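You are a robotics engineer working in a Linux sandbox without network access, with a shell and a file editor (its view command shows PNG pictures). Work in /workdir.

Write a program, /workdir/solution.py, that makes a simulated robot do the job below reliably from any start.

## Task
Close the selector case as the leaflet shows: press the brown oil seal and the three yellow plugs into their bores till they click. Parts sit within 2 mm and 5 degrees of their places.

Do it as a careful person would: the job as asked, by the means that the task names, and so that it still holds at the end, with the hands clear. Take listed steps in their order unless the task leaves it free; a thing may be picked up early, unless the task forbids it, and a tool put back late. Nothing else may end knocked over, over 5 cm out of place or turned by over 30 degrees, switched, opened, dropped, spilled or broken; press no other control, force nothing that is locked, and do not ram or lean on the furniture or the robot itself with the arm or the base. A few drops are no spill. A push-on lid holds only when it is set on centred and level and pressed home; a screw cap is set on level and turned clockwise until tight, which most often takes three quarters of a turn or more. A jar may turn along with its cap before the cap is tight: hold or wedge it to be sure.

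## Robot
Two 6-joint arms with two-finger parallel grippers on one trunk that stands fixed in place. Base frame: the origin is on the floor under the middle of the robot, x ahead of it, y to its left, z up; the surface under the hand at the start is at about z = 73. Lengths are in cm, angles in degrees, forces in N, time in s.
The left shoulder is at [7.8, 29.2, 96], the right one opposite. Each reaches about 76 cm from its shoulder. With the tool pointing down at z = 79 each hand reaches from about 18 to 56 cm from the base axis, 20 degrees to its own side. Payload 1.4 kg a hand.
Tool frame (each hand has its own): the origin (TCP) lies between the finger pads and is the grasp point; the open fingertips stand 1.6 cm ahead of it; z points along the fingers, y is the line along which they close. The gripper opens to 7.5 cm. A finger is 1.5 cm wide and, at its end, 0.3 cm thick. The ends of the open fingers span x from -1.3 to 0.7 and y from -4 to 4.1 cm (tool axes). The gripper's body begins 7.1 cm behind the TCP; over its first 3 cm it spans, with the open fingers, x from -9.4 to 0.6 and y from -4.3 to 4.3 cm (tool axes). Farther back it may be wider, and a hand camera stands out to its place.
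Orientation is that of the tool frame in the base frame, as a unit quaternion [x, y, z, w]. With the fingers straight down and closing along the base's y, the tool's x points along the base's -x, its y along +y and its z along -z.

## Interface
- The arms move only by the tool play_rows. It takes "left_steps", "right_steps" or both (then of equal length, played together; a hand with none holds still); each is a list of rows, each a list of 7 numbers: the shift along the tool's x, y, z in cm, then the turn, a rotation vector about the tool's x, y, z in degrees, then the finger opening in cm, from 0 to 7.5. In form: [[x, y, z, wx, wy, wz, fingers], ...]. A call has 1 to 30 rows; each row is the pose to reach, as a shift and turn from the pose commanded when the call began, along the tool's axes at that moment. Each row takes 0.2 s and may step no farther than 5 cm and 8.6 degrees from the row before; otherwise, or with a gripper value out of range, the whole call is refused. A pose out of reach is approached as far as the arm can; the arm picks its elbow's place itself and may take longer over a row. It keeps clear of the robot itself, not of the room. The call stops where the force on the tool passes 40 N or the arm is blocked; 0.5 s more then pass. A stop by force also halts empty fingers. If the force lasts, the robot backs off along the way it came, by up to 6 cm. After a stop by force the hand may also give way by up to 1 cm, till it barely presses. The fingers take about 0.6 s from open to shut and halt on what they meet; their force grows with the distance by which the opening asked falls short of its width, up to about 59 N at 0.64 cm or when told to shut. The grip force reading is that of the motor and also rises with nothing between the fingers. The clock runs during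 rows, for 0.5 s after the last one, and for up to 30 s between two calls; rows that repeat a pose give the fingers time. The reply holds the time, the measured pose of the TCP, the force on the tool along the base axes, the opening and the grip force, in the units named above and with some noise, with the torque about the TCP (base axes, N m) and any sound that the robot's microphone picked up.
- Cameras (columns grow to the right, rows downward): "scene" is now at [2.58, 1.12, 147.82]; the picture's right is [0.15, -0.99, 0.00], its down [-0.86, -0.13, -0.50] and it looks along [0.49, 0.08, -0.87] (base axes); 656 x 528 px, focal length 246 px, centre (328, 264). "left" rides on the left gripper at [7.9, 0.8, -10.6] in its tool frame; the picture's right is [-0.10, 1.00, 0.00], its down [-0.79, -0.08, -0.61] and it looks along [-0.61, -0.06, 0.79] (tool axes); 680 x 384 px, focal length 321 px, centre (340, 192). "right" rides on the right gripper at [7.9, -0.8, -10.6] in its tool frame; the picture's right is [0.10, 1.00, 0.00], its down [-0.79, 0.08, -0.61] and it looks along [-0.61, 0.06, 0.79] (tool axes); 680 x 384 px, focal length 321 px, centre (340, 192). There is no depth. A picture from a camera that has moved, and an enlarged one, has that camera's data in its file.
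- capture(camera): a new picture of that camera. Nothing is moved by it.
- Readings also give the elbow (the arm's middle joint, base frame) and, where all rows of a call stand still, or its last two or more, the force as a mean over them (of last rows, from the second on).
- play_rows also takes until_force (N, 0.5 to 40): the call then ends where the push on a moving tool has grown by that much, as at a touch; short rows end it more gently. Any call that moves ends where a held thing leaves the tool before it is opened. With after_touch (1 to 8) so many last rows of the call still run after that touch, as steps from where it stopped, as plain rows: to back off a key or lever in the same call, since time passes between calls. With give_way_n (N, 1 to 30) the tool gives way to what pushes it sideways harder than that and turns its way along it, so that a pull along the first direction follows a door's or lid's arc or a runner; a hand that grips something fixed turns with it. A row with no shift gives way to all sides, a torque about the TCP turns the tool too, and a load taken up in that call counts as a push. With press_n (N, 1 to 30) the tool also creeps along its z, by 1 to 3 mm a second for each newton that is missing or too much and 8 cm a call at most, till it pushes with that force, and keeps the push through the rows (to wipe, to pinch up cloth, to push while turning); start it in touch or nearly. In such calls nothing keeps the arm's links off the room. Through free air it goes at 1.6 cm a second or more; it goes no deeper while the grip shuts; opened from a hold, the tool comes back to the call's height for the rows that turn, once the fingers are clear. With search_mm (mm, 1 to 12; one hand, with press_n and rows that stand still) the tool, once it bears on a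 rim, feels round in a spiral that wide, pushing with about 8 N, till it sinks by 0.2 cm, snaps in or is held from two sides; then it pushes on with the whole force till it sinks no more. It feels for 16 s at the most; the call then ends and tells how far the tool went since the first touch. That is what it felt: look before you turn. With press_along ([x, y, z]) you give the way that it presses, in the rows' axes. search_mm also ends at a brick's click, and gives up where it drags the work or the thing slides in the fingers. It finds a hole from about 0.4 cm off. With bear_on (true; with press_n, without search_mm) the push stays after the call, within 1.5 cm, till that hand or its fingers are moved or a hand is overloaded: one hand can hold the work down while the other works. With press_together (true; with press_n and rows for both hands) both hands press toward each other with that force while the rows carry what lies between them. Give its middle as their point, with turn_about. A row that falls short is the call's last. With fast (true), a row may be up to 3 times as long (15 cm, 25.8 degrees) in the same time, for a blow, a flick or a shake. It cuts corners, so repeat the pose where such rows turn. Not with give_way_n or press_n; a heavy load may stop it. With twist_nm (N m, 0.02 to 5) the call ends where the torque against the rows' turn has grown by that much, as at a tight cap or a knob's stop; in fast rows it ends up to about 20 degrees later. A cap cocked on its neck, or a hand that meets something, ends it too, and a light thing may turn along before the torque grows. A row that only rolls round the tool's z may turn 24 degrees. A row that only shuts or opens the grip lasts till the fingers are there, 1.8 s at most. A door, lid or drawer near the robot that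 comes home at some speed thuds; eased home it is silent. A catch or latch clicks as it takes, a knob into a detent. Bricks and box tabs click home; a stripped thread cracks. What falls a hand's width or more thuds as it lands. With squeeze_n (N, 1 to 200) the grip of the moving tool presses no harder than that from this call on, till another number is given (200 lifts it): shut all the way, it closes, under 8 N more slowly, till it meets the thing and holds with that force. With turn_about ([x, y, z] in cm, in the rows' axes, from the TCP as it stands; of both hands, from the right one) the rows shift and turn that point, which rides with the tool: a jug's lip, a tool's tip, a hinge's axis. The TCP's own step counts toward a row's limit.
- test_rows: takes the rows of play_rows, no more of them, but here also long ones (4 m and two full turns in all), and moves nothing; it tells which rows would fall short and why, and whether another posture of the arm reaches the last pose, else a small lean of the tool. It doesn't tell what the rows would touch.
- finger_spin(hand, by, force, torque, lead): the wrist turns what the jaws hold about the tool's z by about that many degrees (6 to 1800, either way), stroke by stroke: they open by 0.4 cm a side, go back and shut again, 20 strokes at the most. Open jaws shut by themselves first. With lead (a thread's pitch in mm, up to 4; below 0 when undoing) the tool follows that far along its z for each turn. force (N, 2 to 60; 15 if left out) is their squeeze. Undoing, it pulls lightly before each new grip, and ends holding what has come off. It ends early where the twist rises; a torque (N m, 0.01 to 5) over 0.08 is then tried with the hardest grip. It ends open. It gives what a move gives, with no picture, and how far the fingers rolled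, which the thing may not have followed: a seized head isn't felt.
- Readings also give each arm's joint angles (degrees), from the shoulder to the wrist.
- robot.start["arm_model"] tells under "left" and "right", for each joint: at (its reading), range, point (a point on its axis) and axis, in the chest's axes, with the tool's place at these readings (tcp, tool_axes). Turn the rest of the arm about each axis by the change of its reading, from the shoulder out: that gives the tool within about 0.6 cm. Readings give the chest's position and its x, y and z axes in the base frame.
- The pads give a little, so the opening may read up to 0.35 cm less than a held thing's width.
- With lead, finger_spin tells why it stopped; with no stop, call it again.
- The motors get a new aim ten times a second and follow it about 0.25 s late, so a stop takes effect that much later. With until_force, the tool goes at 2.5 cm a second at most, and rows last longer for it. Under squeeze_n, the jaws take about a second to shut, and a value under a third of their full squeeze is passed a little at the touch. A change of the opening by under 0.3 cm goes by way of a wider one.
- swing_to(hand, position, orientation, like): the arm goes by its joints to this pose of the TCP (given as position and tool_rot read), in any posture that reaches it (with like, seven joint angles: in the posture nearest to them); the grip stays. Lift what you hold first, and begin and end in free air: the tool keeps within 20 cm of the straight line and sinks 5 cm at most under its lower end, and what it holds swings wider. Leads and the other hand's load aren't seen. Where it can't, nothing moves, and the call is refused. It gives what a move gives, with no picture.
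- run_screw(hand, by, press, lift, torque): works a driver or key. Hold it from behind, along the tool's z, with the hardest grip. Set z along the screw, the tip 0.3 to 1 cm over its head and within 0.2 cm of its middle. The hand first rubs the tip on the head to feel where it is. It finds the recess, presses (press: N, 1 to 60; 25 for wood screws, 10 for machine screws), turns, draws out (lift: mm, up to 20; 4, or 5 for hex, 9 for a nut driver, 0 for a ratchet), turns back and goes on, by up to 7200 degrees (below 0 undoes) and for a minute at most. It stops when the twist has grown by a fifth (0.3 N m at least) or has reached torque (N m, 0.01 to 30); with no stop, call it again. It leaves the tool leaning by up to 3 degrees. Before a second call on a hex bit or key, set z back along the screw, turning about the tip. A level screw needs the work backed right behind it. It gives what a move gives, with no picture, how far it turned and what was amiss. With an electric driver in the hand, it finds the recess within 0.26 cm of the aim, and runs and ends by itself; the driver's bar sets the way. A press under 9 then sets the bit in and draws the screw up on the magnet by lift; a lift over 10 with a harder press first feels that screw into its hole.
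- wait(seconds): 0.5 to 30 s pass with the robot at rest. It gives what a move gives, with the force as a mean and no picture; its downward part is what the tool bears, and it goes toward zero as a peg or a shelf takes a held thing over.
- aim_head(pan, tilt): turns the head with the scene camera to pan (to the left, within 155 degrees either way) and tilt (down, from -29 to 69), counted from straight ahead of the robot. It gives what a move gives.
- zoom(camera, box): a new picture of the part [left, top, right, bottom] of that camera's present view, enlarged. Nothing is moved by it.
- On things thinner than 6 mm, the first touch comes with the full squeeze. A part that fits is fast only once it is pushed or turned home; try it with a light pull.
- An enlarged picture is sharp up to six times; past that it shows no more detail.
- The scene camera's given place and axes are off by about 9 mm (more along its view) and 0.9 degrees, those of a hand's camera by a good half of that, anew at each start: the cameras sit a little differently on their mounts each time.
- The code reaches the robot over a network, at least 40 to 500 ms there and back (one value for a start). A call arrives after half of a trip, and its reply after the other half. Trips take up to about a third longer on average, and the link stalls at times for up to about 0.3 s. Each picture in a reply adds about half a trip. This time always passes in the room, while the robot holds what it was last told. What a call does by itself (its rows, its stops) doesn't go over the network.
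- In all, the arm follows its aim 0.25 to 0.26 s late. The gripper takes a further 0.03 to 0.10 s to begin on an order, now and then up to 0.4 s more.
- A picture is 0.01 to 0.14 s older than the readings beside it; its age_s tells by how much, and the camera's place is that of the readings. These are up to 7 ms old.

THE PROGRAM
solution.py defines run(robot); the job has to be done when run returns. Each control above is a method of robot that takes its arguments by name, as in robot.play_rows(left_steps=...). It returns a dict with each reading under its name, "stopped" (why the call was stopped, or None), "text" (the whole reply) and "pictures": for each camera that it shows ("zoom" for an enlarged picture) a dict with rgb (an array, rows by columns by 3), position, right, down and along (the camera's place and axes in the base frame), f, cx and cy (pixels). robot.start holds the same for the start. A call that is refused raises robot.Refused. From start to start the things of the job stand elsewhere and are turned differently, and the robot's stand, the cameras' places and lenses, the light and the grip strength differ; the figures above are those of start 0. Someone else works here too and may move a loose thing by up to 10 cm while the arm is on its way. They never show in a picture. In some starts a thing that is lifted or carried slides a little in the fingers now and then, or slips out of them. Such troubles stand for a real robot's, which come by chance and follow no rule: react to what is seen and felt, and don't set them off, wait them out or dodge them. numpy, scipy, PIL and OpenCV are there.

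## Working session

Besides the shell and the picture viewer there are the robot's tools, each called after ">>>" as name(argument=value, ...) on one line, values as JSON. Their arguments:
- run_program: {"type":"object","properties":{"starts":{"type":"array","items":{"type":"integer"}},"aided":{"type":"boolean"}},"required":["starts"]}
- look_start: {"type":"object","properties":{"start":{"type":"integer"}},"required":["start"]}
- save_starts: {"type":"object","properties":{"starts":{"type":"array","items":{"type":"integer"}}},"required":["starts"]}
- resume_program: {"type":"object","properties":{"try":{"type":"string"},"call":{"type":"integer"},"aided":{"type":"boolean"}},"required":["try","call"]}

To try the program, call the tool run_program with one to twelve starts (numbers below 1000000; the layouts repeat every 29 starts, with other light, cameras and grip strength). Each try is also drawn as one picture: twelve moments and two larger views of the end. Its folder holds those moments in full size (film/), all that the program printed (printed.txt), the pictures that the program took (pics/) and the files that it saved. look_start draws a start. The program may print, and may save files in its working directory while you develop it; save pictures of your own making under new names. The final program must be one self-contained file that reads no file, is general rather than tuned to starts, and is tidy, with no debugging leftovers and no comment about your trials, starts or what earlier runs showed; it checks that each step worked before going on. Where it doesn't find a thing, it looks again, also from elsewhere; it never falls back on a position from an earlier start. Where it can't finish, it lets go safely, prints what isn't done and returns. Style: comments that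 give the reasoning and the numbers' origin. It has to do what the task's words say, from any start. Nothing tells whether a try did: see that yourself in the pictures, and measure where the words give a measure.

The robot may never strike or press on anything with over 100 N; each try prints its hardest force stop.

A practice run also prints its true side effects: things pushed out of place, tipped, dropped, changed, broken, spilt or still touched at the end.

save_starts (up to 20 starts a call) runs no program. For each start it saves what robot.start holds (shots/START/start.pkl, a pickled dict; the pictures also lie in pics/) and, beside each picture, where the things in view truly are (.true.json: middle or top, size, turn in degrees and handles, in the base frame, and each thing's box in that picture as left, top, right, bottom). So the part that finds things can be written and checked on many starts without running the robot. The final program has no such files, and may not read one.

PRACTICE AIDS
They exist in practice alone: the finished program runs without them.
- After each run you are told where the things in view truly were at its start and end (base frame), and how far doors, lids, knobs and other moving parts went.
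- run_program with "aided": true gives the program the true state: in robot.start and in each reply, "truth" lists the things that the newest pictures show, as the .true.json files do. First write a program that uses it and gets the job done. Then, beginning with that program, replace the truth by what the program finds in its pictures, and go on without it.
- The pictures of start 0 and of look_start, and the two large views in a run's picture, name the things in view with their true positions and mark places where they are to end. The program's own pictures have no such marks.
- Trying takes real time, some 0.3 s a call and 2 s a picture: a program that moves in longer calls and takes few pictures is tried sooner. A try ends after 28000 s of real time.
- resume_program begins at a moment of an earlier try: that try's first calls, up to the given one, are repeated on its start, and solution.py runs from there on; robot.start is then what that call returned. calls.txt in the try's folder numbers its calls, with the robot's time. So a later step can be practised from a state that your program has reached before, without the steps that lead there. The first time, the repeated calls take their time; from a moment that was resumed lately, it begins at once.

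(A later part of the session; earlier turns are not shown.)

```bash
cd /workdir; sed -n 860,1334p solution.py
```

```text
        self.fitted = {}  # the part in each bore
        self.done = set()  # the bores whose part was found to be home

    def bore(self, name):
        return apply(self.case, [*BORES[name][:2], 0])

    def seat(self, part, bore):
        """The pose of a part that is home."""
        return upright(self.bore(bore) + (part.height - part.depth) * UP)

    def seated(self):
        return [(part, self.seat(part, bore)) for bore, part in self.fitted.items()]

    # ---- Looking with the head

    def park(self, arm):
        """Folded up high, so that the head sees past it. On the work's side it turns out less: a wall may be there."""
        if not arm.parked:
            heading = self.heading if arm.base[1] * self.heading < 0 else self.heading / 3
            arm.swing(pose(tool_axes(heading, 35), np.r_[arm.base[:2], 110] + 23 * rot([0, 0, heading])[:, 0]))
            arm.parked = True

    def scene(self, middle, f):
        view = self.link.zoom("scene", self.lens.size, middle, f / self.lens.f)
        view.T = view.T @ self.head_mount
        return view

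    def overview(self, turn=0):
        """Tilted by 57 degrees, and with a focal length of 560 pixels, the picture is filled by the bench."""
        aim = self.heading + turn, 57
        if np.abs(np.subtract(self.link.now["head pan, tilt"], aim)).sum() > 1:
            self.link.call("aim_head", pan=aim[0], tilt=aim[1])
        return self.scene(self.lens.size / 2, 560)

    def find_work(self):
        for turn in (0, -30, 30, -60, 60):
            view = self.overview(turn)
            fit = find_case(view, self.heading + turn)
            if fit.share > 0.6:
                break
        else:
            raise Trouble("the selector case was not found")
        self.heading += turn
        # The case stands level, so what tilt it seems to have is the camera's own.
        self.case = levelled(view.T @ fit.T, view.eye, TABLE_Z + CASE_HEIGHT)
        self.head_mount = inv(view.T) @ self.case @ inv(fit.T)
        view.T = view.T @ self.head_mount
        fit = find_leaflet(view, self.case)  # the case and the arms hide much of it, so a smaller share has to do
        self.room = Room(self.case, levelled(fit.T, view.eye, TABLE_Z) if fit.share > 0.3 else None)

    def parts_in(self, view, closer):
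        """The loose parts in a view; `closer` takes an enlarged picture of a point (camera frame)."""
        found, seated = [], [part_solid(*thing) for thing in self.seated()]
        for layer, spot in coloured_spots(painted_over(view, seated), self.case):
            if self.room.leaflet is not None and apply(inv(self.room.leaflet), spot)[1] > 0:
                continue  # a drawing of a part
            near = painted_over(closer(apply(inv(view.T), spot)), seated)
            T = inv(near.T) @ upright(spot)
            for part in (kind for kind in (SEAL, WIDE, NARROW) if kind.layer == layer):
                fit = fit_part(near, part, T, 2.4, 1)
                seen = (near.T @ fit.T)[:3, 3]
                top = self.room.standing(view.eye, seen, part)
                known = any(apart(upright(top), W) < 2 for _, W in found + self.seated())
                # The plugs differ by a third in size, so the wrong one fits only at a distance where nothing stands.
                if fit.share > 0.5 and np.linalg.norm(seen - top) < 0.06 * T[2, 3] and not known:
                    found.append((part, upright(top)))
        return found

    def vantage(self, arm, point):
        """The steepest pose in reach, if any, from which the hand's camera sees `point` from 30 cm above the bench."""
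        for lean in range(-20, 41, 10):
            R = tool_axes(arm.bearing(point), lean)
            sight = R @ [-0.3, 0, 1]  # the middle of what the fingers leave free of the picture
            T = pose(R, point + 30 * sight / sight[2] - R @ arm.mount[:3, 3])
            if arm.strain(T) < 2 and self.room.clearance(T, hand_spheres(arm, 7.5)) > 4:
                return T
        return None

    def views(self):
        """Pictures of the bench, each with a way to enlarge a point of it: from the head, then from the hands."""
        def closer(at):
            return self.scene(self.lens.project(at), 6 * self.lens.f)

        for turn in (0, -25, 25):
            yield self.overview(turn), closer
        # A hand's picture covers some 20 cm in depth and more across. Each point goes to the nearer arm.
        points = apply(self.case, list(product((-20, 0, 20), (10, -10, -28), [-CASE_HEIGHT])))
        for arm, other in (self.arms, self.arms[::-1]):
            for point in points:
                if level_distance(point, arm.base) <= level_distance(point, other.base):
                    self.calibrate(arm)
                    T = self.vantage(arm, point)
                    if T is not None:
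                        arm.swing(T)
                        yield arm.look(), lambda at: arm.look(at, 5)
            yield self.overview(), closer  # with this arm out of its usual place
            self.park(arm)

    # ---- Looking with a hand

    def fit_case(self, view, arm, held):
        """The case in a hand's picture, by the edges that the fingers and the parts leave in sight."""
        def refined(T, reaches=(3, 2, 2)):
            solids = [part_solid(part, T @ inv(self.case) @ W) for part, W in self.seated()]
            solids += finger_solids(arm.reading("width"), inv(arm.mount))
            if held:
                solids.append(part_solid(held, inv(arm.mount) @ arm.held))
            return refine(view, T, only(CASE, ~covered(view, T, CASE, solids)), (1, 2), reaches)

        T = inv(view.T) @ self.case
        near = search(view, variants(T, (0.94, 1, 1.06)), CASE, 30, (1, 2))
        fit = best([refined(T, (8, 5, 3, 2, 2)), refined(near.T)])
        if fit.share < 0.5:  # the readings may be 6 degrees off, and the head's idea of the case a few cm
            wider = search(view, variants(T, (0.8, 0.9, 1, 1.11, 1.24), (-6, 0, 6)), CASE, 100, (3, 5))
            fit = best([fit, refined(wider.T)])
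        return fit

    def see_case(self, arm, held=None):
        """Correct the arm's pose by the case; `held` is the part in its fingers."""
        for _ in range(4):
            view = arm.look()
            fit = self.fit_case(view, arm, held)
            if fit.share > 0.5:
                before = arm.T
                arm.correct(self.case @ inv(fit.T) @ inv(arm.mount))
                # The readings' error changes slowly, so a big correction counts only once a second look bears it out.
                if apart(before, arm.T) < 0.8 and np.linalg.norm(rotvec(before[:3, :3].T @ arm.T[:3, :3])) < 1.5:
                    return
            self.link.call("wait", seconds=1.5)
        raise Trouble(f"the {arm.side} camera does not show the case")

    def see_part(self, arm, part, W, doubt, tilt=3):
        """The pose of a part that should be within `doubt` cm and `tilt` degrees of W."""
        in_bore = any(level_distance(W[:3, 3], self.bore(bore)) < 0.3 for bore in BORES)
        sunk = np.clip(self.case[2, 3] + part.height - W[2, 3], 0, part.depth) * in_bore
        others = [(kind, seat) for kind, seat in self.seated() if level_distance(seat[:3, 3], W[:3, 3]) > 1]
        for reach in (doubt, 1.6 * doubt):
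            camera = inv(arm.T @ arm.mount)
            T = camera @ W
            view = arm.look(T[:3, 3], part.radius + 0.6 + reach)
            fit = fit_part(view, part, T, reach, tilt, sunk, [part_solid(kind, camera @ seat) for kind, seat in others])
            # The fingers hide up to a third of it. If the case hides more, it counts only where it was expected.
            seen = view.T @ fit.T
            enough = 0.3 if apart(seen, W) < 0.3 else 0.45
            if fit.share > enough and abs(seen[2, 3] - W[2, 3]) < 1 + reach / 4:  # else it is the other size of plug
                return seen
        raise Trouble(f"the {arm.side} camera does not show the {part.name} where it should be")

    def see_held(self, arm, part):
        """Things may slide in the fingers, so the part's pose in the tool is measured anew each time."""
        if not arm.holds(part):
            raise Trouble(f"the {part.name} is not between the fingers")
        arm.held = inv(arm.T) @ self.see_part(arm, part, arm.T @ arm.held, 0.8, 8)

    def offset(self, W, part, bore):
        """The part's foot against its bore's mouth: how far aside, how deep, and its tilt."""
        foot, mouth = apply(W, [0, 0, -part.height]), self.bore(bore)
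        return level_distance(foot, mouth), mouth[2] - foot[2], angle_between(W[:3, 2], UP)

    def see_held_at(self, arm, part, bore):
        self.see_case(arm, part)
        self.see_held(arm, part)
        return self.offset(arm.T @ arm.held, part, bore)

    def hold_over(self, arm, point, up, back):
        heading = arm.bearing(point)
        arm.swing(arm.drawn_in(pose(tool_axes(heading, 22), point + rot([0, 0, heading]) @ [-back, 0, up])))

    def calibrate(self, arm):
        """Once for each arm: its camera against its fingers, then itself against the case, from a safe 12 cm up."""
        if not arm.calibrated:
            found = arm.find_own_fingers()
            self.hold_over(arm, self.case[:3, 3], 12, 8)
            if not (found or arm.find_own_fingers()):
                raise Trouble(f"the {arm.side} camera does not show its fingers")
            self.see_case(arm)
            arm.calibrated = True

    # ---- Planning
    # A cost of 1 stands for 30 degrees of turn at the wrist, 10 degrees off the best lean, or 8 degrees of strain.

    def heading_for(self, arm, part, held, top, things):
        """The cost and the heading at which the arm best sets down what it holds, with its top at `top`."""
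        things = [(kind, W) for kind, W in things if level_distance(W[:3, 3], top) > 1]
        over_case, hand = top[2] > self.case[2, 3], hand_spheres(arm, 2 * part.radius + 0.6)
        needed = 0.3 if over_case else 2  # over the case the hand's place is known to a millimetre, elsewhere to 2 cm
        least, chosen = math.inf, None
        for turn in (0, -15, 15, -30, 30, -45, 45):
            T = holding(held, top, arm.bearing(top) + turn)
            if abs(turn) / 30 < least and self.room.clearance(T, hand, things, over_case) > needed:
                # It must also reach what a press commands below the goal, and the run-up above it.
                cost = abs(turn) / 30 + max(arm.strain(shifted(T, dz * UP)) for dz in (-1.3, 2.7))
                if cost < least:
                    least, chosen = cost, arm.bearing(top) + turn
        return least, chosen

    def candidates(self, part, W, tried):
        """Every grasp that may be in reach, with the part of its cost that is quick to tell."""
        top, failed = W[:3, 3], [old for old in tried if apart(old.W, W) < 3]
        most = 3.15 - part.radius  # taken this far aside with the hand wide open, a finger still has 0.6 cm to spare
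        for arm, lean, turn, aside in product(self.arms, range(-30, 51, 4), range(-120, 121, 5), (0, -most, most)):
            distance, heading = level_distance(top, arm.base), arm.bearing(top) + turn
            if distance < 58 + 0.3 * lean * math.cos(math.radians(turn)):  # a hand that leans out reaches farther
                # At a lean of 26 degrees the case is in easy reach, and the camera sees the bore under the part.
                cost = abs(lean - 26) / 10 + abs(turn) / 30 + distance / 100 + 2 * bool(aside)
                # After a failure another way is preferred, the more so the more awkward the failed one was.
                for old in failed:
                    if old.arm is arm:
                        cost += 0.5 + (1.5 + old.cost / 4) * (abs(old.heading - heading) < 25)
                yield Grasp(cost, arm, part, W, heading, lean, aside, True)

    def plan(self, part, W, bore, tried):
        """The best grasp for the part at W, or None."""
        things = [thing for thing in self.loose + self.seated() if thing[1] is not W]
        detour = 3  # the cost of putting the part down and taking it anew

        @cache
        def onward(arm, lean):
            if not 5 < lean < 40:  # else the case is too far, or the fingers' front edge meets it
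                return detour
            held = inv(grasp_pose(np.zeros(3), part.grip, 0, lean))
            return min(detour, self.heading_for(arm, part, held, self.seat(part, bore)[:3, 3], things)[0])

        least, chosen = math.inf, None
        for grasp in sorted(self.candidates(part, W, tried), key=lambda grasp: grasp.cost):
            if grasp.cost > least:
                break
            arm, T = grasp.arm, grasp.goal
            hand = hand_spheres(arm, grasp.opening, grasp.aside)
            way_down = np.concatenate([hand + [*up * T[2, :3], 0] for up in (0, 3, 8)])
            gap = self.room.clearance(T, way_down, things)
            cost = grasp.cost + 6 * max(0, 2 - gap)  # room comes before comfort
            if gap > 0.1 and cost < least:
                strain = arm.strain(T)
                cost += onward(arm, grasp.lean) + strain + strain ** 2 / 2
                if cost < least:
                    least, chosen = cost, grasp._replace(cost=cost, direct=onward(arm, grasp.lean) < detour)
        return chosen

    def choose(self, part, bore, tried):
        """Look from place after place, twice round, till a loose part of this kind is seen that can be taken."""
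        for view, closer in chain(self.views(), self.views()):
            self.loose = self.parts_in(view, closer)
            grasps = [self.plan(part, W, bore, tried) for kind, W in self.loose if kind is part]
            if any(grasps):
                for arm in self.arms:
                    self.park(arm)
                return min(filter(None, grasps), key=lambda grasp: grasp.cost)
        raise Stuck(f"no loose {part.name} is found that a hand can take")

    # ---- Taking a part and putting it down

    def approach(self, part, bore, tried):
        """Choose a part and a grasp, and bring that hand's camera over it."""
        grasp = self.choose(part, bore, tried)
        seen_there_before = any(apart(old.W, grasp.W) < 1 for old in tried)
        tried.append(grasp)
        self.loose = [thing for thing in self.loose if thing[1] is not grasp.W]
        arm = grasp.arm
        self.calibrate(arm)
        arm.grip(grasp.opening)
        # Drawn back along its line of sight and raised, the hand is above the case and has the part in view.
        T = grasp._replace(lean=min(grasp.lean, 30), aside=0).goal
        arm.swing(arm.drawn_in(shifted(T, 6 * unit((T @ arm.mount - grasp.W)[:3, 3]) + 9 * UP)))
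        W = self.see_part(arm, part, grasp.W, 3)
        # Head and hand agree to about 2 cm. A part that is farther off has other neighbours, and needs a new plan.
        if apart(W, grasp.W) > 3 and not seen_there_before:
            raise Trouble(f"the {part.name} is not where the head saw it")
        return grasp._replace(W=W)

    def pick(self, grasp):
        arm, part = grasp.arm, grasp.part
        arm.move(*(arm.drawn_in(shifted(grasp.goal, dz * UP)) for dz in (8, 3)))
        arm.settle_at(shifted(grasp.goal, 1.5 * UP))
        # Forward, the pads must meet the widest line; sideways, they centre the part; the depth decides how far the
        # fingertips let it into the bore.
        allowed = np.array([0.2, 0.3, 0.12 if grasp.direct else 0.2])
        for tries in range(7):
            grasp = grasp._replace(W=self.see_part(arm, part, grasp.W, 1.5))
            miss = rot([0, 0, -grasp.heading]) @ (arm.T - grasp.goal)[:3, 3]
            if np.all(np.abs(miss) < allowed * (1 if tries < 4 else 1.6)):
                break
            arm.settle_at(grasp.goal)
        else:
            raise Trouble(f"the fingers did not come to rest around the {part.name}")
        self.grasp, arm.held = grasp, inv(arm.T) @ grasp.W
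        arm.held[1, 3] = 0  # the fingers push it to their middle
        arm.grip(0)
        self.see_held(arm, part)
        rise = self.case[2, 3] + 7 + part.height - grasp.W[2, 3]  # a swing may sink by 5 cm
        arm.move(*(arm.drawn_in(shifted(grasp.goal, dz * UP)) for dz in (3, rise / 2 + 1.5, rise)))
        self.see_held(arm, part)

    def release(self, arm, part):
        arm.unload()
        arm.grip(2 * part.radius + 0.8)  # no wider, for the neighbours' sake
        arm.rise_to(arm.T[2, 3] + 3)

    def put_down(self, arm, part):
        """On a free spot in front of the case, where it can be taken at ease; failing that, where it came from."""
        least, top, heading = math.inf, self.grasp.W[:3, 3], self.grasp.heading
        for x, y in product(range(-24, 25, 4), (-14, -18, -22)):  # between the case's plate and the bench's edge
            spot = apply(self.case, [x, y, part.height - CASE_HEIGHT])
            cost, way = self.heading_for(arm, part, arm.held, spot, self.loose)
            if way is not None and all(level_distance(W[:3, 3], spot) > 8 for _, W in self.loose):
                cost += min(arm.strain(holding(arm.held, spot + 10 * UP, way)), 2)
                # Best is the middle of the arm's reach, toward the other arm, and clear of the robot's shelf.
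                cost += abs(level_distance(spot, arm.base) - 42) / 6 + abs(spot[1]) / 20 + max(0, 32 - spot[0])
                if cost < least:
                    least, top, heading = cost, spot, way
        arm.swing(arm.drawn_in(holding(arm.held, top + 13 * UP, heading)))
        arm.move(holding(arm.held, top + 3 * UP, heading))
        arm.settle_at(holding(arm.held, top + UP, heading))
        self.release(arm, part)  # its light push first brings the part down on the bench

    def clear_away(self):
        """Both hands empty and parked. They rise straight up first, since a swing may sink by 5 cm."""
        for arm in self.arms:
            if not arm.parked:
                arm.rise_to(self.case[2, 3] + 6.5)
                if arm.loaded:
                    self.put_down(arm, self.grasp.part)
                    arm.rise_to(self.case[2, 3] + 6.5)
                self.park(arm)

    # ---- Pressing a part in

    def insert(self, arm, part, bore):
        """Line the held part up with its bore, push it in as far as the grip lets it go, and let go."""
        _, heading = self.heading_for(arm, part, arm.held, self.seat(part, bore)[:3, 3], self.seated())
        if heading is None:
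            raise Trouble(f"the {part.name} can't be brought to its bore as it is held")

        def over(gap):
            return holding(arm.held, self.bore(bore) + (part.height + gap) * UP, heading)

        for attempt in range(4):
            arm.swing(arm.drawn_in(over(6.5)))
            self.see_held(arm, part)
            arm.settle_at(over(1.5))
            self.see_held_at(arm, part, bore)
            for tries in range(8):  # the chamfers take up about a millimetre; it gets less strict as it goes on
                arm.settle_at(over(0.4))
                aside, depth, tilt = self.see_held_at(arm, part, bore)
                if aside < 0.08 + 0.01 * tries and tilt < 1.5 + 0.2 * tries and depth > -0.7:
                    break
            # Lightly at first, so that a part on the bore's edge isn't wrenched in the fingers. If the camera's aim
            # has missed once, the hand also feels for the bore; after two misses, it pushes harder.
            self.link.clicks = 0
            for force in (7, part.push * (1 if attempt < 2 else 1.5)):
                arm.press(force, **({"search_mm": 3} if attempt and force == 7 else {}))
                if self.link.clicks > 0:
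                    break
                aside, depth, _ = self.see_held_at(arm, part, bore)
                if aside > 0.2 or depth > part.height - part.grip - 0.35:  # beside it, or the fingertips near the case
                    break
            if self.link.clicks > 0 or depth > 0.17:  # deeper than the chamfers, it stands in the bore by itself
                self.fitted[bore] = part
                self.release(arm, part)
                return
            arm.unload()
            arm.rise_to(arm.T[2, 3] + 3)
        raise Trouble(f"the {part.name} did not go into its bore")

    def misfit(self, arm, part, bore):
        """How far a fitted part is from its seat, as a share of the task's 2 mm and 5 degrees."""
        self.hold_over(arm, self.bore(bore), 5, 3)
        self.see_case(arm)
        seat = self.seat(part, bore)
        try:
            W = self.see_part(arm, part, seat, 0.8)
            aside, _, tilt = self.offset(W, part, bore)
            if aside > 0.4:
                raise Trouble(f"the {part.name} is not in its bore")
        except Trouble:
            if self.link.clicks < 1:
                del self.fitted[bore]  # it is to be looked for again
            raise
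        # Its size in the picture gives its distance to 2 mm only. Where the line of sight meets the bore's axis is
        # five times as sure.
        eye = (arm.T @ arm.mount)[:3, 3]
        top = eye + (W[:3, 3] - eye) * level_distance(seat[:3, 3], eye) / level_distance(W[:3, 3], eye)
        return max((top[2] - seat[2, 3]) / 0.2, tilt / 5)

    def press_rim(self, arm, part, bore, force):
        """Push with the fingertips on two opposite spots of the rim, so that the part goes in square."""
        seat, options = self.seat(part, bore), []
        top = seat[:3, 3]
        for lean in range(10, 45, 5):  # as upright as the reach allows
            held = inv(grasp_pose(top, 0, 0, lean)) @ seat
            cost, heading = self.heading_for(arm, part, held, top, self.seated())
            options.append((cost + abs(lean - 20) / 5, heading, held))
        _, heading, held = min(options, key=lambda option: option[0])
        if heading is None:
            raise Trouble(f"the {part.name} is out of the {arm.side} arm's reach")
        arm.grip(part.radius + part.rim[0] - 0.35)  # the tips, 0.3 cm thick, over the middle of the rim
        arm.move(arm.drawn_in(holding(held, top + 4 * UP, heading)))
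        for tries in range(8):  # across the rim they must meet it to a millimetre; along it they are wider
            arm.settle_at(holding(held, top + UP, heading))
            self.see_case(arm)
            miss = rot([0, 0, -heading]) @ (arm.T @ held - seat)[:3, 3]
            if abs(miss[0]) < 0.2 and abs(miss[1]) < 0.08 + 0.01 * tries:
                break
        arm.press(force)
        arm.unload()
        arm.opening = 2 * part.radius + 0.8  # opened on the way up, they don't hide the part from the next look
        arm.rise_to(arm.T[2, 3] + 2.5)

    def press_home(self, arm, part, bore):
        """Push till the part has clicked and sits well within the tolerance.

        The catches take up to 15 N. The pushes rise from there, and stay well short of the arm's stop at 40 N."""
        for force in (16, 22, 28):
            # A part can latch without a sound. One that two pushes have left at its full depth has done so.
            if self.misfit(arm, part, bore) < 0.4 and (self.link.clicks > 0 or force > 22):
                break
            self.press_rim(arm, part, bore, force)
        else:
            if self.misfit(arm, part, bore) > 0.9:
                raise Trouble(f"the {part.name} does not go all the way in")
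        if self.link.clicks < 1:
            print(f"The {part.name} sits at its full depth, but no click was heard.")
        self.link.clicks = 1

    # ---- The steps

    def begin(self):
        for arm in self.arms:
            self.park(arm)
        self.find_work()

    def fit(self, part, bore):
        """One step of the leaflet; a part that is in already is only checked. After a Trouble, it looks anew."""
        tried = []
        self.done.discard(bore)
        for attempt in range(10):
            try:
                if attempt or bore not in self.fitted:
                    self.clear_away()
                if bore not in self.fitted:
                    self.pick(self.approach(part, bore, tried))
                    if not self.grasp.direct:
                        continue  # it is put down, and taken anew
                    self.insert(self.grasp.arm, part, bore)
                self.press_home(self.grasp.arm, part, bore)
                self.done.add(bore)
                return
            except Trouble as trouble:
                print(f"Trying again: {trouble}.")
        raise Stuck(f"ten attempts at the {part.name} have failed")

    def leave(self):
        for _ in range(3):
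            try:
                self.clear_away()
                return
            except Trouble as trouble:
                print(f"The hands are not clear yet: {trouble}.")


def run(robot):
    job = Job(robot)
    try:
        job.begin()
        # No step is skipped, for the order's sake. Work on one part may knock another, so they are gone over again.
        for part, bore in STEPS + STEPS[:-1]:
            job.fit(part, bore)
    except (Trouble, Stuck) as reason:
        print(f"Giving up: {reason}.")
    finally:
        if job.case is not None:
            job.leave()
    for part, bore in STEPS:
        if bore not in job.done:
            print(f"Not done: the {part.name} is not pressed home in the {bore} bore.")
```

```bash
cd /workdir; ls; ls shots | head -40; ls pics | head -80; ls runs | tail -15
```

```text
dev
pics
runs
shots
solution.py
src
src_v1
src_v2
src_v3
src_v4
src_v5
start0
0
1
10
11
12
13
14
15
16
17
18
19
2
3
4
5
6
7
8
9
m0.png
m1.png
r1.png
r2.png
y.png
z.png
z2.png
z3.png
035_start134
035_start146
035_start177
036_start148
036_start150
036_start158
036_start163
036_start175
036_start177
036_start206
036_start235
036_start67
036_start68
036_start69
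036_start70
```

View /workdir/start0/pics/000_scene.png

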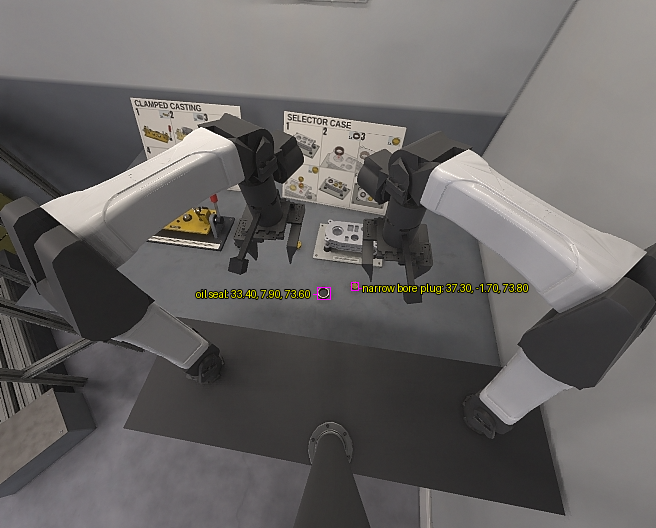

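```bash
cd /workdir; cp solution.py dev/final_v6.py; cp -r src src_v6; grep -n "DBG\|truth\|open(" solution.py; for n in math namedtuple cache chain product cv2 map_coordinates Rotation; do echo $n $(grep -c "\b$n\b" solution.py); done; awk 'length>120' solution.py | wc -l
```

```text
math 12
namedtuple 5
cache 2
chain 2
product 4
cv2 15
map_coordinates 2
Rotation 3
0
```

>>> run_program(starts=[20,21,22,23,24,25,26,27,28], aided=false)

```text
start 20: the program ran to its end; ended at 275 s after 165 calls; force stops 0; side effects: none; picture: runs/037_start20/film.png
truly, at the start (base frame, cm): oil seal middle [27.2, 54.1, 73.6], turned 16.0 degrees; wide bore plug middle [20.0, 40.0, 73.8], turned 0.0 degrees; narrow bore plug middle [48.6, 44.5, 73.8], turned 32.0 degrees; narrow bore plug middle [45.9, 18.6, 73.8], turned 134.0 degrees; leaflet middle [51.2, 62.7, 86.3], turned -45.0 degrees; star knob middle [8.6, 59.0, 74.0], turned -45.0 degrees
truly, at the end (base frame, cm): oil seal middle [37.1, 38.8, 80.5], turned -41.0 degrees; wide bore plug middle [20.0, 40.0, 73.8], turned 0.0 degrees; narrow bore plug middle [48.6, 44.5, 73.8], turned 32.0 degrees; narrow bore plug middle [45.9, 18.6, 73.8], turned 134.0 degrees
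truly, parts that move: yellow tilting fixture turns from 0 (shut) to 40 (open) degrees: -0 at the start, -0 to -0 on the way, -0 at the end
Giving up: no loose wide plug is found that a hand can take.
Not done: the wide plug is not pressed home in the wide bore.
Not done: the narrow plug is not pressed home in the far bore.
Not done: the narrow plug is not pressed home in the near bore.

start 21: the program ran to its end; ended at 290 s after 210 calls; force stops 0; side effects: none; picture: runs/037_start21/film.png
truly, at the start (base frame, cm): oil seal middle [51.6, 10.6, 73.6], turned -111.0 degrees; wide bore plug middle [56.8, 18.7, 73.8], turned -12.0 degrees; narrow bore plug middle [47.8, -25.4, 73.8], turned 146.0 degrees; narrow bore plug middle [42.8, 0.2, 73.8], turned -96.0 degrees; star knob middle [47.8, 30.7, 74.0], turned -90.0 degrees; star knob middle [55.3, 30.7, 74.0], turned -90.0 degrees
truly, at the end (base frame, cm): oil seal middle [53.7, -3.8, 80.5], turned -123.0 degrees; wide bore plug middle [51.7, -9.8, 80.7], turned -41.0 degrees; narrow bore plug middle [55.7, -12.4, 80.6], turned 160.0 degrees; narrow bore plug middle [51.5, -14.2, 80.6], turned -81.0 degrees; star knob middle [47.8, 30.7, 74.0], turned -90.0 degrees; star knob middle [55.3, 30.7, 74.0], turned -90.0 degrees
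truly, parts that move: yellow tilting fixture turns from 0 (shut) to 40 (open) degrees: -0 at the start, -0 to -0 on the way, -0 at the end

start 22: the program ran to its end; ended at 300 s after 201 calls; force stops 0; side effects: none; picture: runs/037_start22/film.png
truly, at the start (base frame, cm): oil seal middle [56.7, 22.0, 73.6], turned -5.0 degrees; wide bore plug middle [32.7, 6.5, 73.8], turned -100.0 degrees; narrow bore plug middle [54.7, -30.3, 73.8], turned 51.0 degrees; star knob middle [47.8, 35.7, 74.0], turned -90.0 degrees
truly, at the end (base frame, cm): oil seal middle [53.7, 1.2, 80.5], turned -27.0 degrees; wide bore plug middle [51.7, -4.8, 80.7], turned -126.0 degrees; narrow bore plug middle [51.5, -9.2, 80.6], turned -74.0 degrees; narrow bore plug middle [55.7, -7.4, 80.6], turned 77.0 degrees; star knob middle [47.8, 35.7, 74.0], turned -90.0 degrees; star knob middle [55.3, 35.7, 74.0], turned -90.0 degrees

start 23: the program ran to its end; ended at 335 s after 213 calls; force stops 0; side effects: none; picture: runs/037_start23/film.png
truly, at the start (base frame, cm): oil seal middle [53.7, -17.5, 73.6], turned -101.0 degrees; wide bore plug middle [41.5, 17.1, 73.8], turned -174.0 degrees; narrow bore plug middle [63.5, -18.2, 73.8], turned -53.0 degrees; narrow bore plug middle [50.8, 20.3, 73.8], turned -132.0 degrees; star knob middle [47.8, 40.7, 74.0], turned -90.0 degrees; star knob middle [55.3, 40.7, 74.0], turned -90.0 degrees
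truly, at the end (base frame, cm): oil seal middle [53.7, 6.2, 80.5], turned -78.0 degrees; wide bore plug middle [51.7, 0.2, 80.7], turned 173.0 degrees; narrow bore plug middle [55.7, -2.4, 80.6], turned -36.0 degrees; narrow bore plug middle [51.5, -4.2, 80.6], turned -158.0 degrees; star knob middle [47.8, 40.7, 74.0], turned -90.0 degrees; star knob middle [55.3, 40.7, 74.0], turned -90.0 degrees
truly, parts that move: yellow tilting fixture turns from 0 (shut) to 40 (open) degrees: -0 at the start, -0 to -0 on the way, -0 at the end

start 24: the program ran to its end; ended at 353 s after 229 calls; force stops 0; side effects: none; picture: runs/037_start24/film.png
truly, at the start (base frame, cm): oil seal middle [37.3, -2.6, 73.6], turned 57.0 degrees; wide bore plug middle [65.1, 25.3, 73.8], turned -9.0 degrees; narrow bore plug middle [50.3, -24.9, 73.8], turned 167.0 degrees; narrow bore plug middle [41.9, 5.1, 73.8], turned -157.0 degrees; star knob middle [47.8, 40.7, 74.0], turned -90.0 degrees; star knob middle [55.3, 40.7, 74.0], turned -90.0 degrees
truly, at the end (base frame, cm): oil seal middle [53.7, 6.2, 80.5], turned 78.0 degrees; wide bore plug middle [51.7, 0.2, 80.7], turned -39.0 degrees; narrow bore plug middle [55.7, -2.4, 80.6], turned -165.0 degrees; narrow bore plug middle [51.5, -4.2, 80.6], turned -158.0 degrees; star knob middle [47.8, 40.7, 74.0], turned -90.0 degrees
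truly, parts that move: yellow tilting fixture turns from 0 (shut) to 40 (open) degrees: -0 at the start, -0 to -0 on the way, -0 at the end
Trying again: the right camera does not show the narrow plug where it should be.

start 25: the program ran to its end; ended at 324 s after 218 calls; force stops 1, the hardest at 40 N; side effects: none; picture: runs/037_start25/film.png
truly, at the start (base frame, cm): oil seal middle [38.4, 8.8, 73.6], turned -76.0 degrees; wide bore plug middle [43.6, -6.8, 73.8], turned -124.0 degrees; narrow bore plug middle [51.4, 16.0, 73.8], turned 89.0 degrees; narrow bore plug middle [50.2, -17.1, 73.8], turned 58.0 degrees; star knob middle [47.8, 40.7, 74.0], turned -90.0 degrees; star knob middle [55.3, 40.7, 74.0], turned -90.0 degrees
truly, at the end (base frame, cm): oil seal middle [53.7, 6.2, 80.5], turned -69.0 degrees; wide bore plug middle [51.7, 0.2, 80.7], turned -92.0 degrees; narrow bore plug middle [51.5, -4.2, 80.7], turned 140.0 degrees; narrow bore plug middle [55.7, -2.4, 80.6], turned 70.0 degrees; star knob middle [47.8, 40.7, 74.0], turned -90.0 degrees
truly, parts that move: yellow tilting fixture turns from 0 (shut) to 40 (open) degrees: -0 at the start, -0 to -0 on the way, -0 at the end

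start 26: the program ran to its end; ended at 193 s after 156 calls; force stops 0; side effects: none; picture: runs/037_start26/film.png
truly, at the start (base frame, cm): oil seal middle [44.5, 48.6, 73.6], turned -109.0 degrees; wide bore plug middle [21.3, 38.2, 73.8], turned 145.0 degrees; narrow bore plug middle [47.6, 21.5, 73.8], turned 137.0 degrees; narrow bore plug middle [24.5, 23.0, 73.8], turned 78.0 degrees; star knob middle [13.9, 64.3, 74.0], turned -45.0 degrees
truly, at the end (base frame, cm): oil seal middle [37.1, 38.8, 80.5], turned -109.0 degrees; wide bore plug middle [21.3, 38.2, 73.8], turned 145.0 degrees; narrow bore plug middle [47.6, 21.5, 73.8], turned 137.0 degrees; narrow bore plug middle [24.5, 23.0, 73.8], turned 78.0 degrees
truly, parts that move: yellow tilting fixture turns from 0 (shut) to 40 (open) degrees: -0 at the start, -0 to -0 on the way, -0 at the end
Giving up: no loose wide plug is found that a hand can take.
Not done: the wide plug is not pressed home in the wide bore.
Not done: the narrow plug is not pressed home in the far bore.
Not done: the narrow plug is not pressed home in the near bore.

start 27: the program ran to its end; ended at 303 s after 215 calls; force stops 0; side effects: none; picture: runs/037_start27/film.png
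truly, at the start (base frame, cm): oil seal middle [39.7, 11.9, 73.6], turned -172.0 degrees; wide bore plug middle [46.5, 18.1, 73.8], turned 112.0 degrees; narrow bore plug middle [46.0, -19.6, 73.8], turned -104.0 degrees; narrow bore plug middle [39.1, 0.8, 73.8], turned 52.0 degrees; star knob middle [47.8, 40.7, 74.0], turned -90.0 degrees; star knob middle [55.3, 40.7, 74.0], turned -90.0 degrees
truly, at the end (base frame, cm): oil seal middle [53.7, 6.2, 80.5], turned -170.0 degrees; wide bore plug middle [51.7, 0.2, 80.7], turned 125.0 degrees; narrow bore plug middle [55.7, -2.4, 80.7], turned -91.0 degrees; narrow bore plug middle [51.5, -4.2, 80.7], turned 39.0 degrees; star knob middle [47.8, 40.7, 74.0], turned -90.0 degrees
truly, parts that move: yellow tilting fixture turns from 0 (shut) to 40 (open) degrees: -0 at the start, -0 to -0 on the way, -0 at the end

start 28: the program ran to its end; ended at 364 s after 222 calls; force stops 0; side effects: none; picture: runs/037_start28/film.png
truly, at the start (base frame, cm): oil seal middle [38.1, 3.8, 73.6], turned 110.0 degrees; wide bore plug middle [49.3, 13.6, 73.8], turned 93.0 degrees; narrow bore plug middle [39.6, -6.4, 73.8], turned -179.0 degrees; narrow bore plug middle [44.5, 11.6, 73.8], turned -179.0 degrees; star knob middle [47.8, 35.7, 74.0], turned -90.0 degrees; star knob middle [55.3, 35.7, 74.0], turned -90.0 degrees
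truly, at the end (base frame, cm): oil seal middle [53.7, 1.2, 80.5], turned 118.0 degrees; wide bore plug middle [51.7, -4.8, 80.7], turned 70.0 degrees; narrow bore plug middle [55.7, -7.4, 80.7], turned 169.0 degrees; narrow bore plug middle [51.5, -9.2, 80.6], turned 170.0 degrees; star knob middle [47.8, 35.7, 74.0], turned -90.0 degrees; star knob middle [55.3, 35.7, 74.0], turned -90.0 degrees
truly, parts that move: yellow tilting fixture turns from 0 (shut) to 40 (open) degrees: -0 at the start, -0 to -0 on the way, -0 at the end
```

View /workdir/runs/037_start20/film.png

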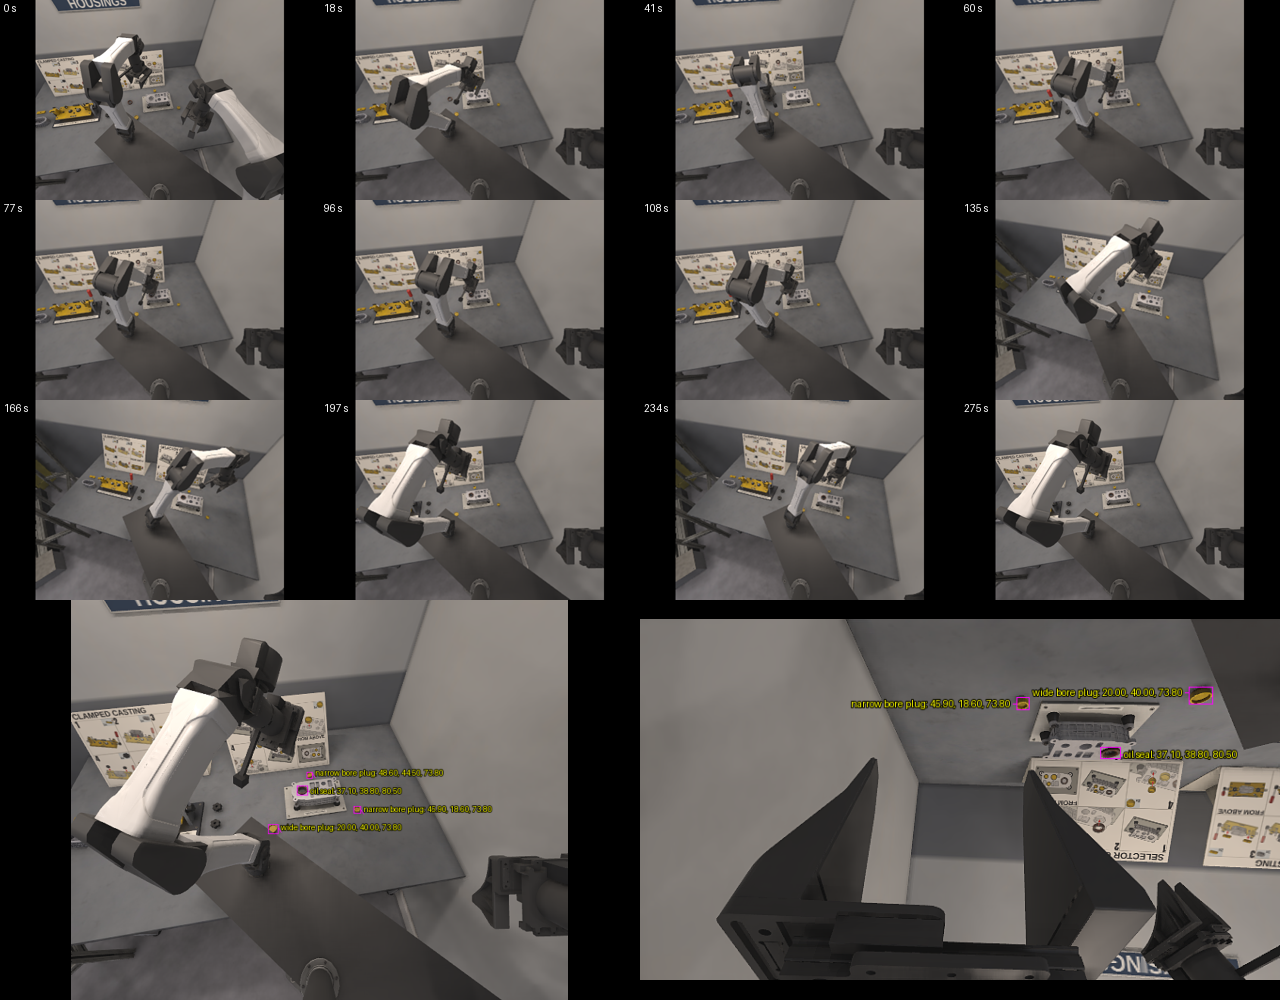

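```bash
cd /workdir; ls runs/037_start20 runs/037_start20/pics | head -120; cat dev/show.py; cat dev/t17.py; cat dev/dbg.py | head -80
```

```text
runs/037_start20:
calls.txt
film
film.png
pics
printed.txt
solution.py

runs/037_start20/pics:
000_left.json
000_left.png
000_right.json
000_right.png
000_scene.json
000_scene.png
007_zoom.json
007_zoom.png
008_zoom.json
008_zoom.png
009_zoom.json
009_zoom.png
010_zoom.json
010_zoom.png
012_zoom.json
012_zoom.png
013_zoom.json
013_zoom.png
014_left.json
014_left.png
018_left.json
018_left.png
020_left.json
020_left.png
025_zoom.json
025_zoom.png
029_zoom.json
029_zoom.png
032_zoom.json
032_zoom.png
034_zoom.json
034_zoom.png
037_zoom.json
037_zoom.png
039_zoom.json
039_zoom.png
043_zoom.json
043_zoom.png
046_left.json
046_left.png
047_zoom.json
047_zoom.png
050_left.json
050_left.png
051_zoom.json
051_zoom.png
053_left.json
053_left.png
055_zoom.json
055_zoom.png
062_left.json
062_left.png
063_zoom.json
063_zoom.png
069_left.json
069_left.png
071_left.json
071_left.png
079_left.json
079_left.png
080_zoom.json
080_zoom.png
085_zoom.json
085_zoom.png
086_zoom.json
086_zoom.png
087_zoom.json
087_zoom.png
089_zoom.json
089_zoom.png
092_zoom.json
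092_zoom.png
093_zoom.json
093_zoom.png
094_zoom.json
094_zoom.png
095_zoom.json
095_zoom.png
098_zoom.json
098_zoom.png
099_zoom.json
099_zoom.png
100_zoom.json
100_zoom.png
101_zoom.json
101_zoom.png
105_left.json
105_left.png
106_zoom.json
106_zoom.png
109_left.json
109_left.png
110_zoom.json
110_zoom.png
111_zoom.json
111_zoom.png
115_left.json
115_left.png
116_zoom.json
116_zoom.png
117_zoom.json
117_zoom.png
118_zoom.json
118_zoom.png
122_left.json
122_left.png
125_left.json
125_left.png
126_zoom.json
126_zoom.png
130_left.json
from lib import *
def loadv(f):
    d=pickle.load(open(f,'rb')); return View(np.float32(d['rgb']),d['f'],d['centre'],d['T'],d['gain']),[(T,Outline(*o)) for T,o in d['items']]
def pick(run,n): return glob.glob(f'/workdir/runs/{run}/v{int(n):03d}_*.pkl')[0]
if __name__=='__main__':
    run=sys.argv[1]; ims=[]
    for n in sys.argv[2:]:
        raw=n.endswith('r'); f=pick(run,n.rstrip('r')); v,it=loadv(f)
        im=draw(v,[] if raw else it); cv2.putText(im,n,(5,20),0,0.7,(0,255,0),2); ims.append(im)
    sheet(ims,3 if len(ims)>4 else 2)
from t14 import *
for _f in ['/workdir/src/g_job.py']: exec(compile(open(_f).read(),_f,'exec'))
note=print
class R:
    class Refused(Exception): pass
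for s in map(int,sys.argv[1:]):
    C,L,tr=layout(s); r=R(); r.start=pickle.load(open(f'../shots/{s}/start.pkl','rb'))
    job=Job(r); job.case=C; job.room=Room(C,L)
    job.loose=[(p,upright([c[0],c[1],73+p.height])) for c,p in tr.items()]
    for part,bore in STEPS:
        t=time.time(); print(s,bore,end=': ')
        gs=[job.plan(part,W,bore,[]) for k,W in job.loose if k is part]
        g=min(filter(None,gs),key=lambda g:g.cost,default=None)
        if not g: print('NONE'); continue
        if time.time()-t>2: print('    time %.1f'%(time.time()-t))
        job.loose=[x for x in job.loose if x[1] is not g.W]; job.fitted[bore]=part

import pickle
np.set_printoptions(linewidth=200, suppress=True, precision=2)
_N = [0]
_print = print
def note(*a):
    with open("log.txt", "a") as f: _print(*a, file=f)
def print(*a):
    note(*a); _print(*a)
def keep(tag, view, *items):
    _N[0] += 1
    pickle.dump(dict(rgb=np.uint8(view.rgb), f=view.f, centre=view.centre, T=view.T, gain=view.gain, items=[(T, tuple(o)) for T, o in items]), open(f"v{_N[0]:03d}_{tag}.pkl", "wb"))
    return _N[0]
def truth(job, z=76):
    for t in job.link.now.get("truth", []):
        if ("plug" in t["name"] or "seal" in t["name"]) and t["centre"][2] > z: note("    truth", t["name"], t["centre"], t["tilt"], t["foot_top_z"])
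_call = Link.call
def _logged(self, control, **kw):
    r = _call(self, control, **kw); self.n = getattr(self, "n", 0) + 1
    extra = [l for l in r["text"].splitlines() if not l.startswith(("left_", "right_", "left joints", "right joints", "chest", "head pan", "time", "stops so far", "truth")) and l.strip()] if control not in ("zoom", "capture") else []
    if r.get("stopped") or extra: note("  !!", self.n, control, r.get("stopped"), extra)
    return r
Link.call = _logged
```

>>> save_starts(starts=[20,21,22,23,24,25,26,27,28])

```text
shots/20: start.pkl, pics/000_scene.true.json, pics/000_right.true.json, pics/000_left.true.json
shots/21: start.pkl, pics/000_scene.true.json, pics/000_right.true.json, pics/000_left.true.json
shots/22: start.pkl, pics/000_scene.true.json, pics/000_right.true.json, pics/000_left.true.json
shots/23: start.pkl, pics/000_scene.true.json, pics/000_right.true.json, pics/000_left.true.json
shots/24: start.pkl, pics/000_scene.true.json, pics/000_right.true.json, pics/000_left.true.json
shots/25: start.pkl, pics/000_scene.true.json, pics/000_right.true.json, pics/000_left.true.json
shots/26: start.pkl, pics/000_scene.true.json, pics/000_right.true.json, pics/000_left.true.json
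shots/27: start.pkl, pics/000_scene.true.json, pics/000_right.true.json, pics/000_left.true.json
shots/28: start.pkl, pics/000_scene.true.json, pics/000_right.true.json, pics/000_left.true.json
```

```bash
cd /workdir; cat dev/t14.py; cat dev/lib.py; sed -n 80,120p runs/037_start20/calls.txt | cut -c1-160
```

```text
from lib import *
lay=pickle.load(open('lay.pkl','rb'))
def spheres(w):
    f=[(0.1,0.1,1.2,0.5),(-0.5,0.2,0,1.1),(-1.1,0.5,-2,1.7),(-1.8,1.0,-4.5,2.4)]
    S=[(x,s*(w/2+y),z,r) for x,y,z,r in f for s in (-1,1)]
    S+=[(x,y,-9,2.4) for x in (-7.4,-4.4,-1.4) for y in (-3,0,3)]+[(-4.4,0,-13,3.5),(-4.4,0,-17,3.5),(4,0,-11.5,1.5),(8.5,0,-11.4,2.8)]
    return np.array(S)
def boxdist(P,T,lo,hi):
    L=apply(inv(T),P); d=np.maximum(np.array(lo)-L,L-np.array(hi))
    return np.linalg.norm(np.maximum(d,0),axis=-1)+np.minimum(d.max(-1),0)
def truth(s):
    tr={}
    for f in glob.glob(f'../shots/{s}/pics/*.true.json'):
        for t in json.load(open(f))['things']:
            if 'plug' in t['name'] or 'seal' in t['name']: tr[tuple(t['centre'])]={'oil ':SEAL,'wide':WIDE,'narr':NARROW}[t['name'][:4]]
    return tr
def layout(s):
    v0,st=load(survey_dir(s)+'s0.pkl'); v,st=load(survey_dir(s)+'s1.pkl',v0.gain)
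    C,L=lay[s]; cases=pickle.load(open('cases.pkl','rb')); v.T=C@inv(cases[s])@v.T
    sp=np.array([p for l,p in coloured_spots(v,C)]); tr=truth(s)
    e=np.median([min((p-c for p in sp),key=np.linalg.norm) for c in tr],0); e[2]=0
    return shifted(C,-e),shifted(L,-e),tr
if __name__=='__main__':
  for s in map(int,sys.argv[1:]):
    C,L,tr=layout(s); st=pickle.load(open(f'../shots/{s}/start.pkl','rb'))
    obst=[(C,(-9.1,-4.9,-8),(9.1,4.7,0)),(C,(-12.6,-7.9,-8),(11.5,7.7,-6.5)),(L@pose(rot([-29,0,0]),[0,0,0]),(-21,0,0),(21,1,31)),(np.eye(4),(-8,-41,86),(15,41,90)),(np.eye(4),(-999,-999,0),(999,999,73))]
    print(s,'case',C[:2,3],'leaf',(inv(C)@L)[:2,3])
    for c,part in tr.items():
        top=np.array([c[0],c[1],73+part.height]); S=spheres(2*part.radius+2)
        res=[]
        for side in ('left','right'):
            K=Kinematics(st,side); d=top[:2]-K.points[0,:2]; r=np.linalg.norm(d); b=math.degrees(math.atan2(d[1],d[0]))
            if r>72: continue
            if apply(inv(C),top)[1]<6: continue
            for tau in (0,-10,10,-20,20,-30,30):
                best=[]
                for dh in range(-130,131,10):
                    for lam in range(-35,56,5):
                        R=rot([0,0,b+dh])@rot([tau,0,0])@tool_axes(0,lam)
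                        G=pose(R,top-0.7*UP-R@[0.65 if lam>0 else -0.45,0,1.6])
                        P=apply(G,S[:,:3]); 
                        cl=min((boxdist(P,*o)-S[:,3])[(8 if i==4 else 0):].min() for i,o in enumerate(obst))
                        if cl<0.3: continue
                        q=K.solve(shifted(G,1.5*UP+0.5*np.r_[d/r,0]),np.array([b,60.,50,20,90,0]))
                        if q is not None: best.append((round(float(cl),1),dh,lam,int(q[2])))
                if best: res.append((side,int(r),tau,len(best),sorted(best)[-3:]))
                if best and tau==0: break
        if apply(inv(C),top)[1]>=6:
            print('  ',part.name,apply(inv(C),top)[:2])
            for x in res: print('       ',x)
import pickle,glob,json,time,sys,os
for _f in sorted(glob.glob('/workdir/src/[a-f]_*.py')): exec(compile(open(_f).read(),_f,'exec'))
np.set_printoptions(linewidth=200,suppress=True,precision=2)
def load(f,gain=None):
    p,st=pickle.load(open(f,'rb')); return View.of(p,gain),st
def draw(view,items,name=None,scale=1):
    im=cv2.resize(np.uint8(np.clip(view.rgb,0,255)),None,fx=scale,fy=scale,interpolation=cv2.INTER_CUBIC)
    for k,(T,o) in enumerate(items):
        for u in (view.project(apply(T,o.points))+.5)*scale-.5:
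            if np.all(np.abs(u)<1e4): cv2.circle(im,(int(round(u[0]*16)),int(round(u[1]*16))),10,[(255,0,0),(0,255,255),(0,255,0),(255,0,255),(0,0,255)][k%5],-1,cv2.LINE_AA,4)
    if name: cv2.imwrite(name,im[...,::-1])
    return im
def sheet(ims,cols,name='/workdir/pics/z.png',width=2000):
    h=max(i.shape[0] for i in ims);w=max(i.shape[1] for i in ims)
    W=np.zeros((h*((len(ims)+cols-1)//cols),w*cols,3),np.uint8)
    for k,i in enumerate(ims): W[k//cols*h:k//cols*h+i.shape[0],k%cols*w:k%cols*w+i.shape[1]]=i
    if W.shape[1]>width: W=cv2.resize(W,None,fx=width/W.shape[1],fy=width/W.shape[1],interpolation=cv2.INTER_AREA)
    cv2.imwrite(name,W[...,::-1])
def survey_dir(s): return f'/workdir/runs/00{8 if s<10 else 9}_start{s}/'
80 137.6 s zoom
81 139.1 s zoom
82 146.2 s swing_to
83 147.8 s wait
84 148.2 s capture
85 148.8 s zoom
86 151.3 s swing_to
87 152.9 s wait
88 153.3 s capture
89 154.0 s zoom
90 155.3 s zoom
91 157.7 s swing_to
92 159.3 s wait
93 159.7 s capture
94 160.3 s zoom
95 161.8 s zoom
96 163.2 s zoom
97 166.2 s swing_to
98 167.8 s wait
99 168.1 s capture
100 169.7 s swing_to
101 171.2 s wait
102 171.6 s capture
103 172.3 s zoom
104 174.6 s swing_to
105 176.2 s wait
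106 176.6 s capture
107 178.4 s aim_head
108 178.8 s zoom
109 179.4 s zoom
110 181.6 s zoom
111 185.3 s swing_to
112 186.9 s wait
113 187.3 s zoom
114 187.9 s zoom
115 189.6 s zoom
116 191.2 s zoom
117 196.4 s zoom
118 197.0 s zoom
119 198.6 s zoom
120 200.2 s zoom
```

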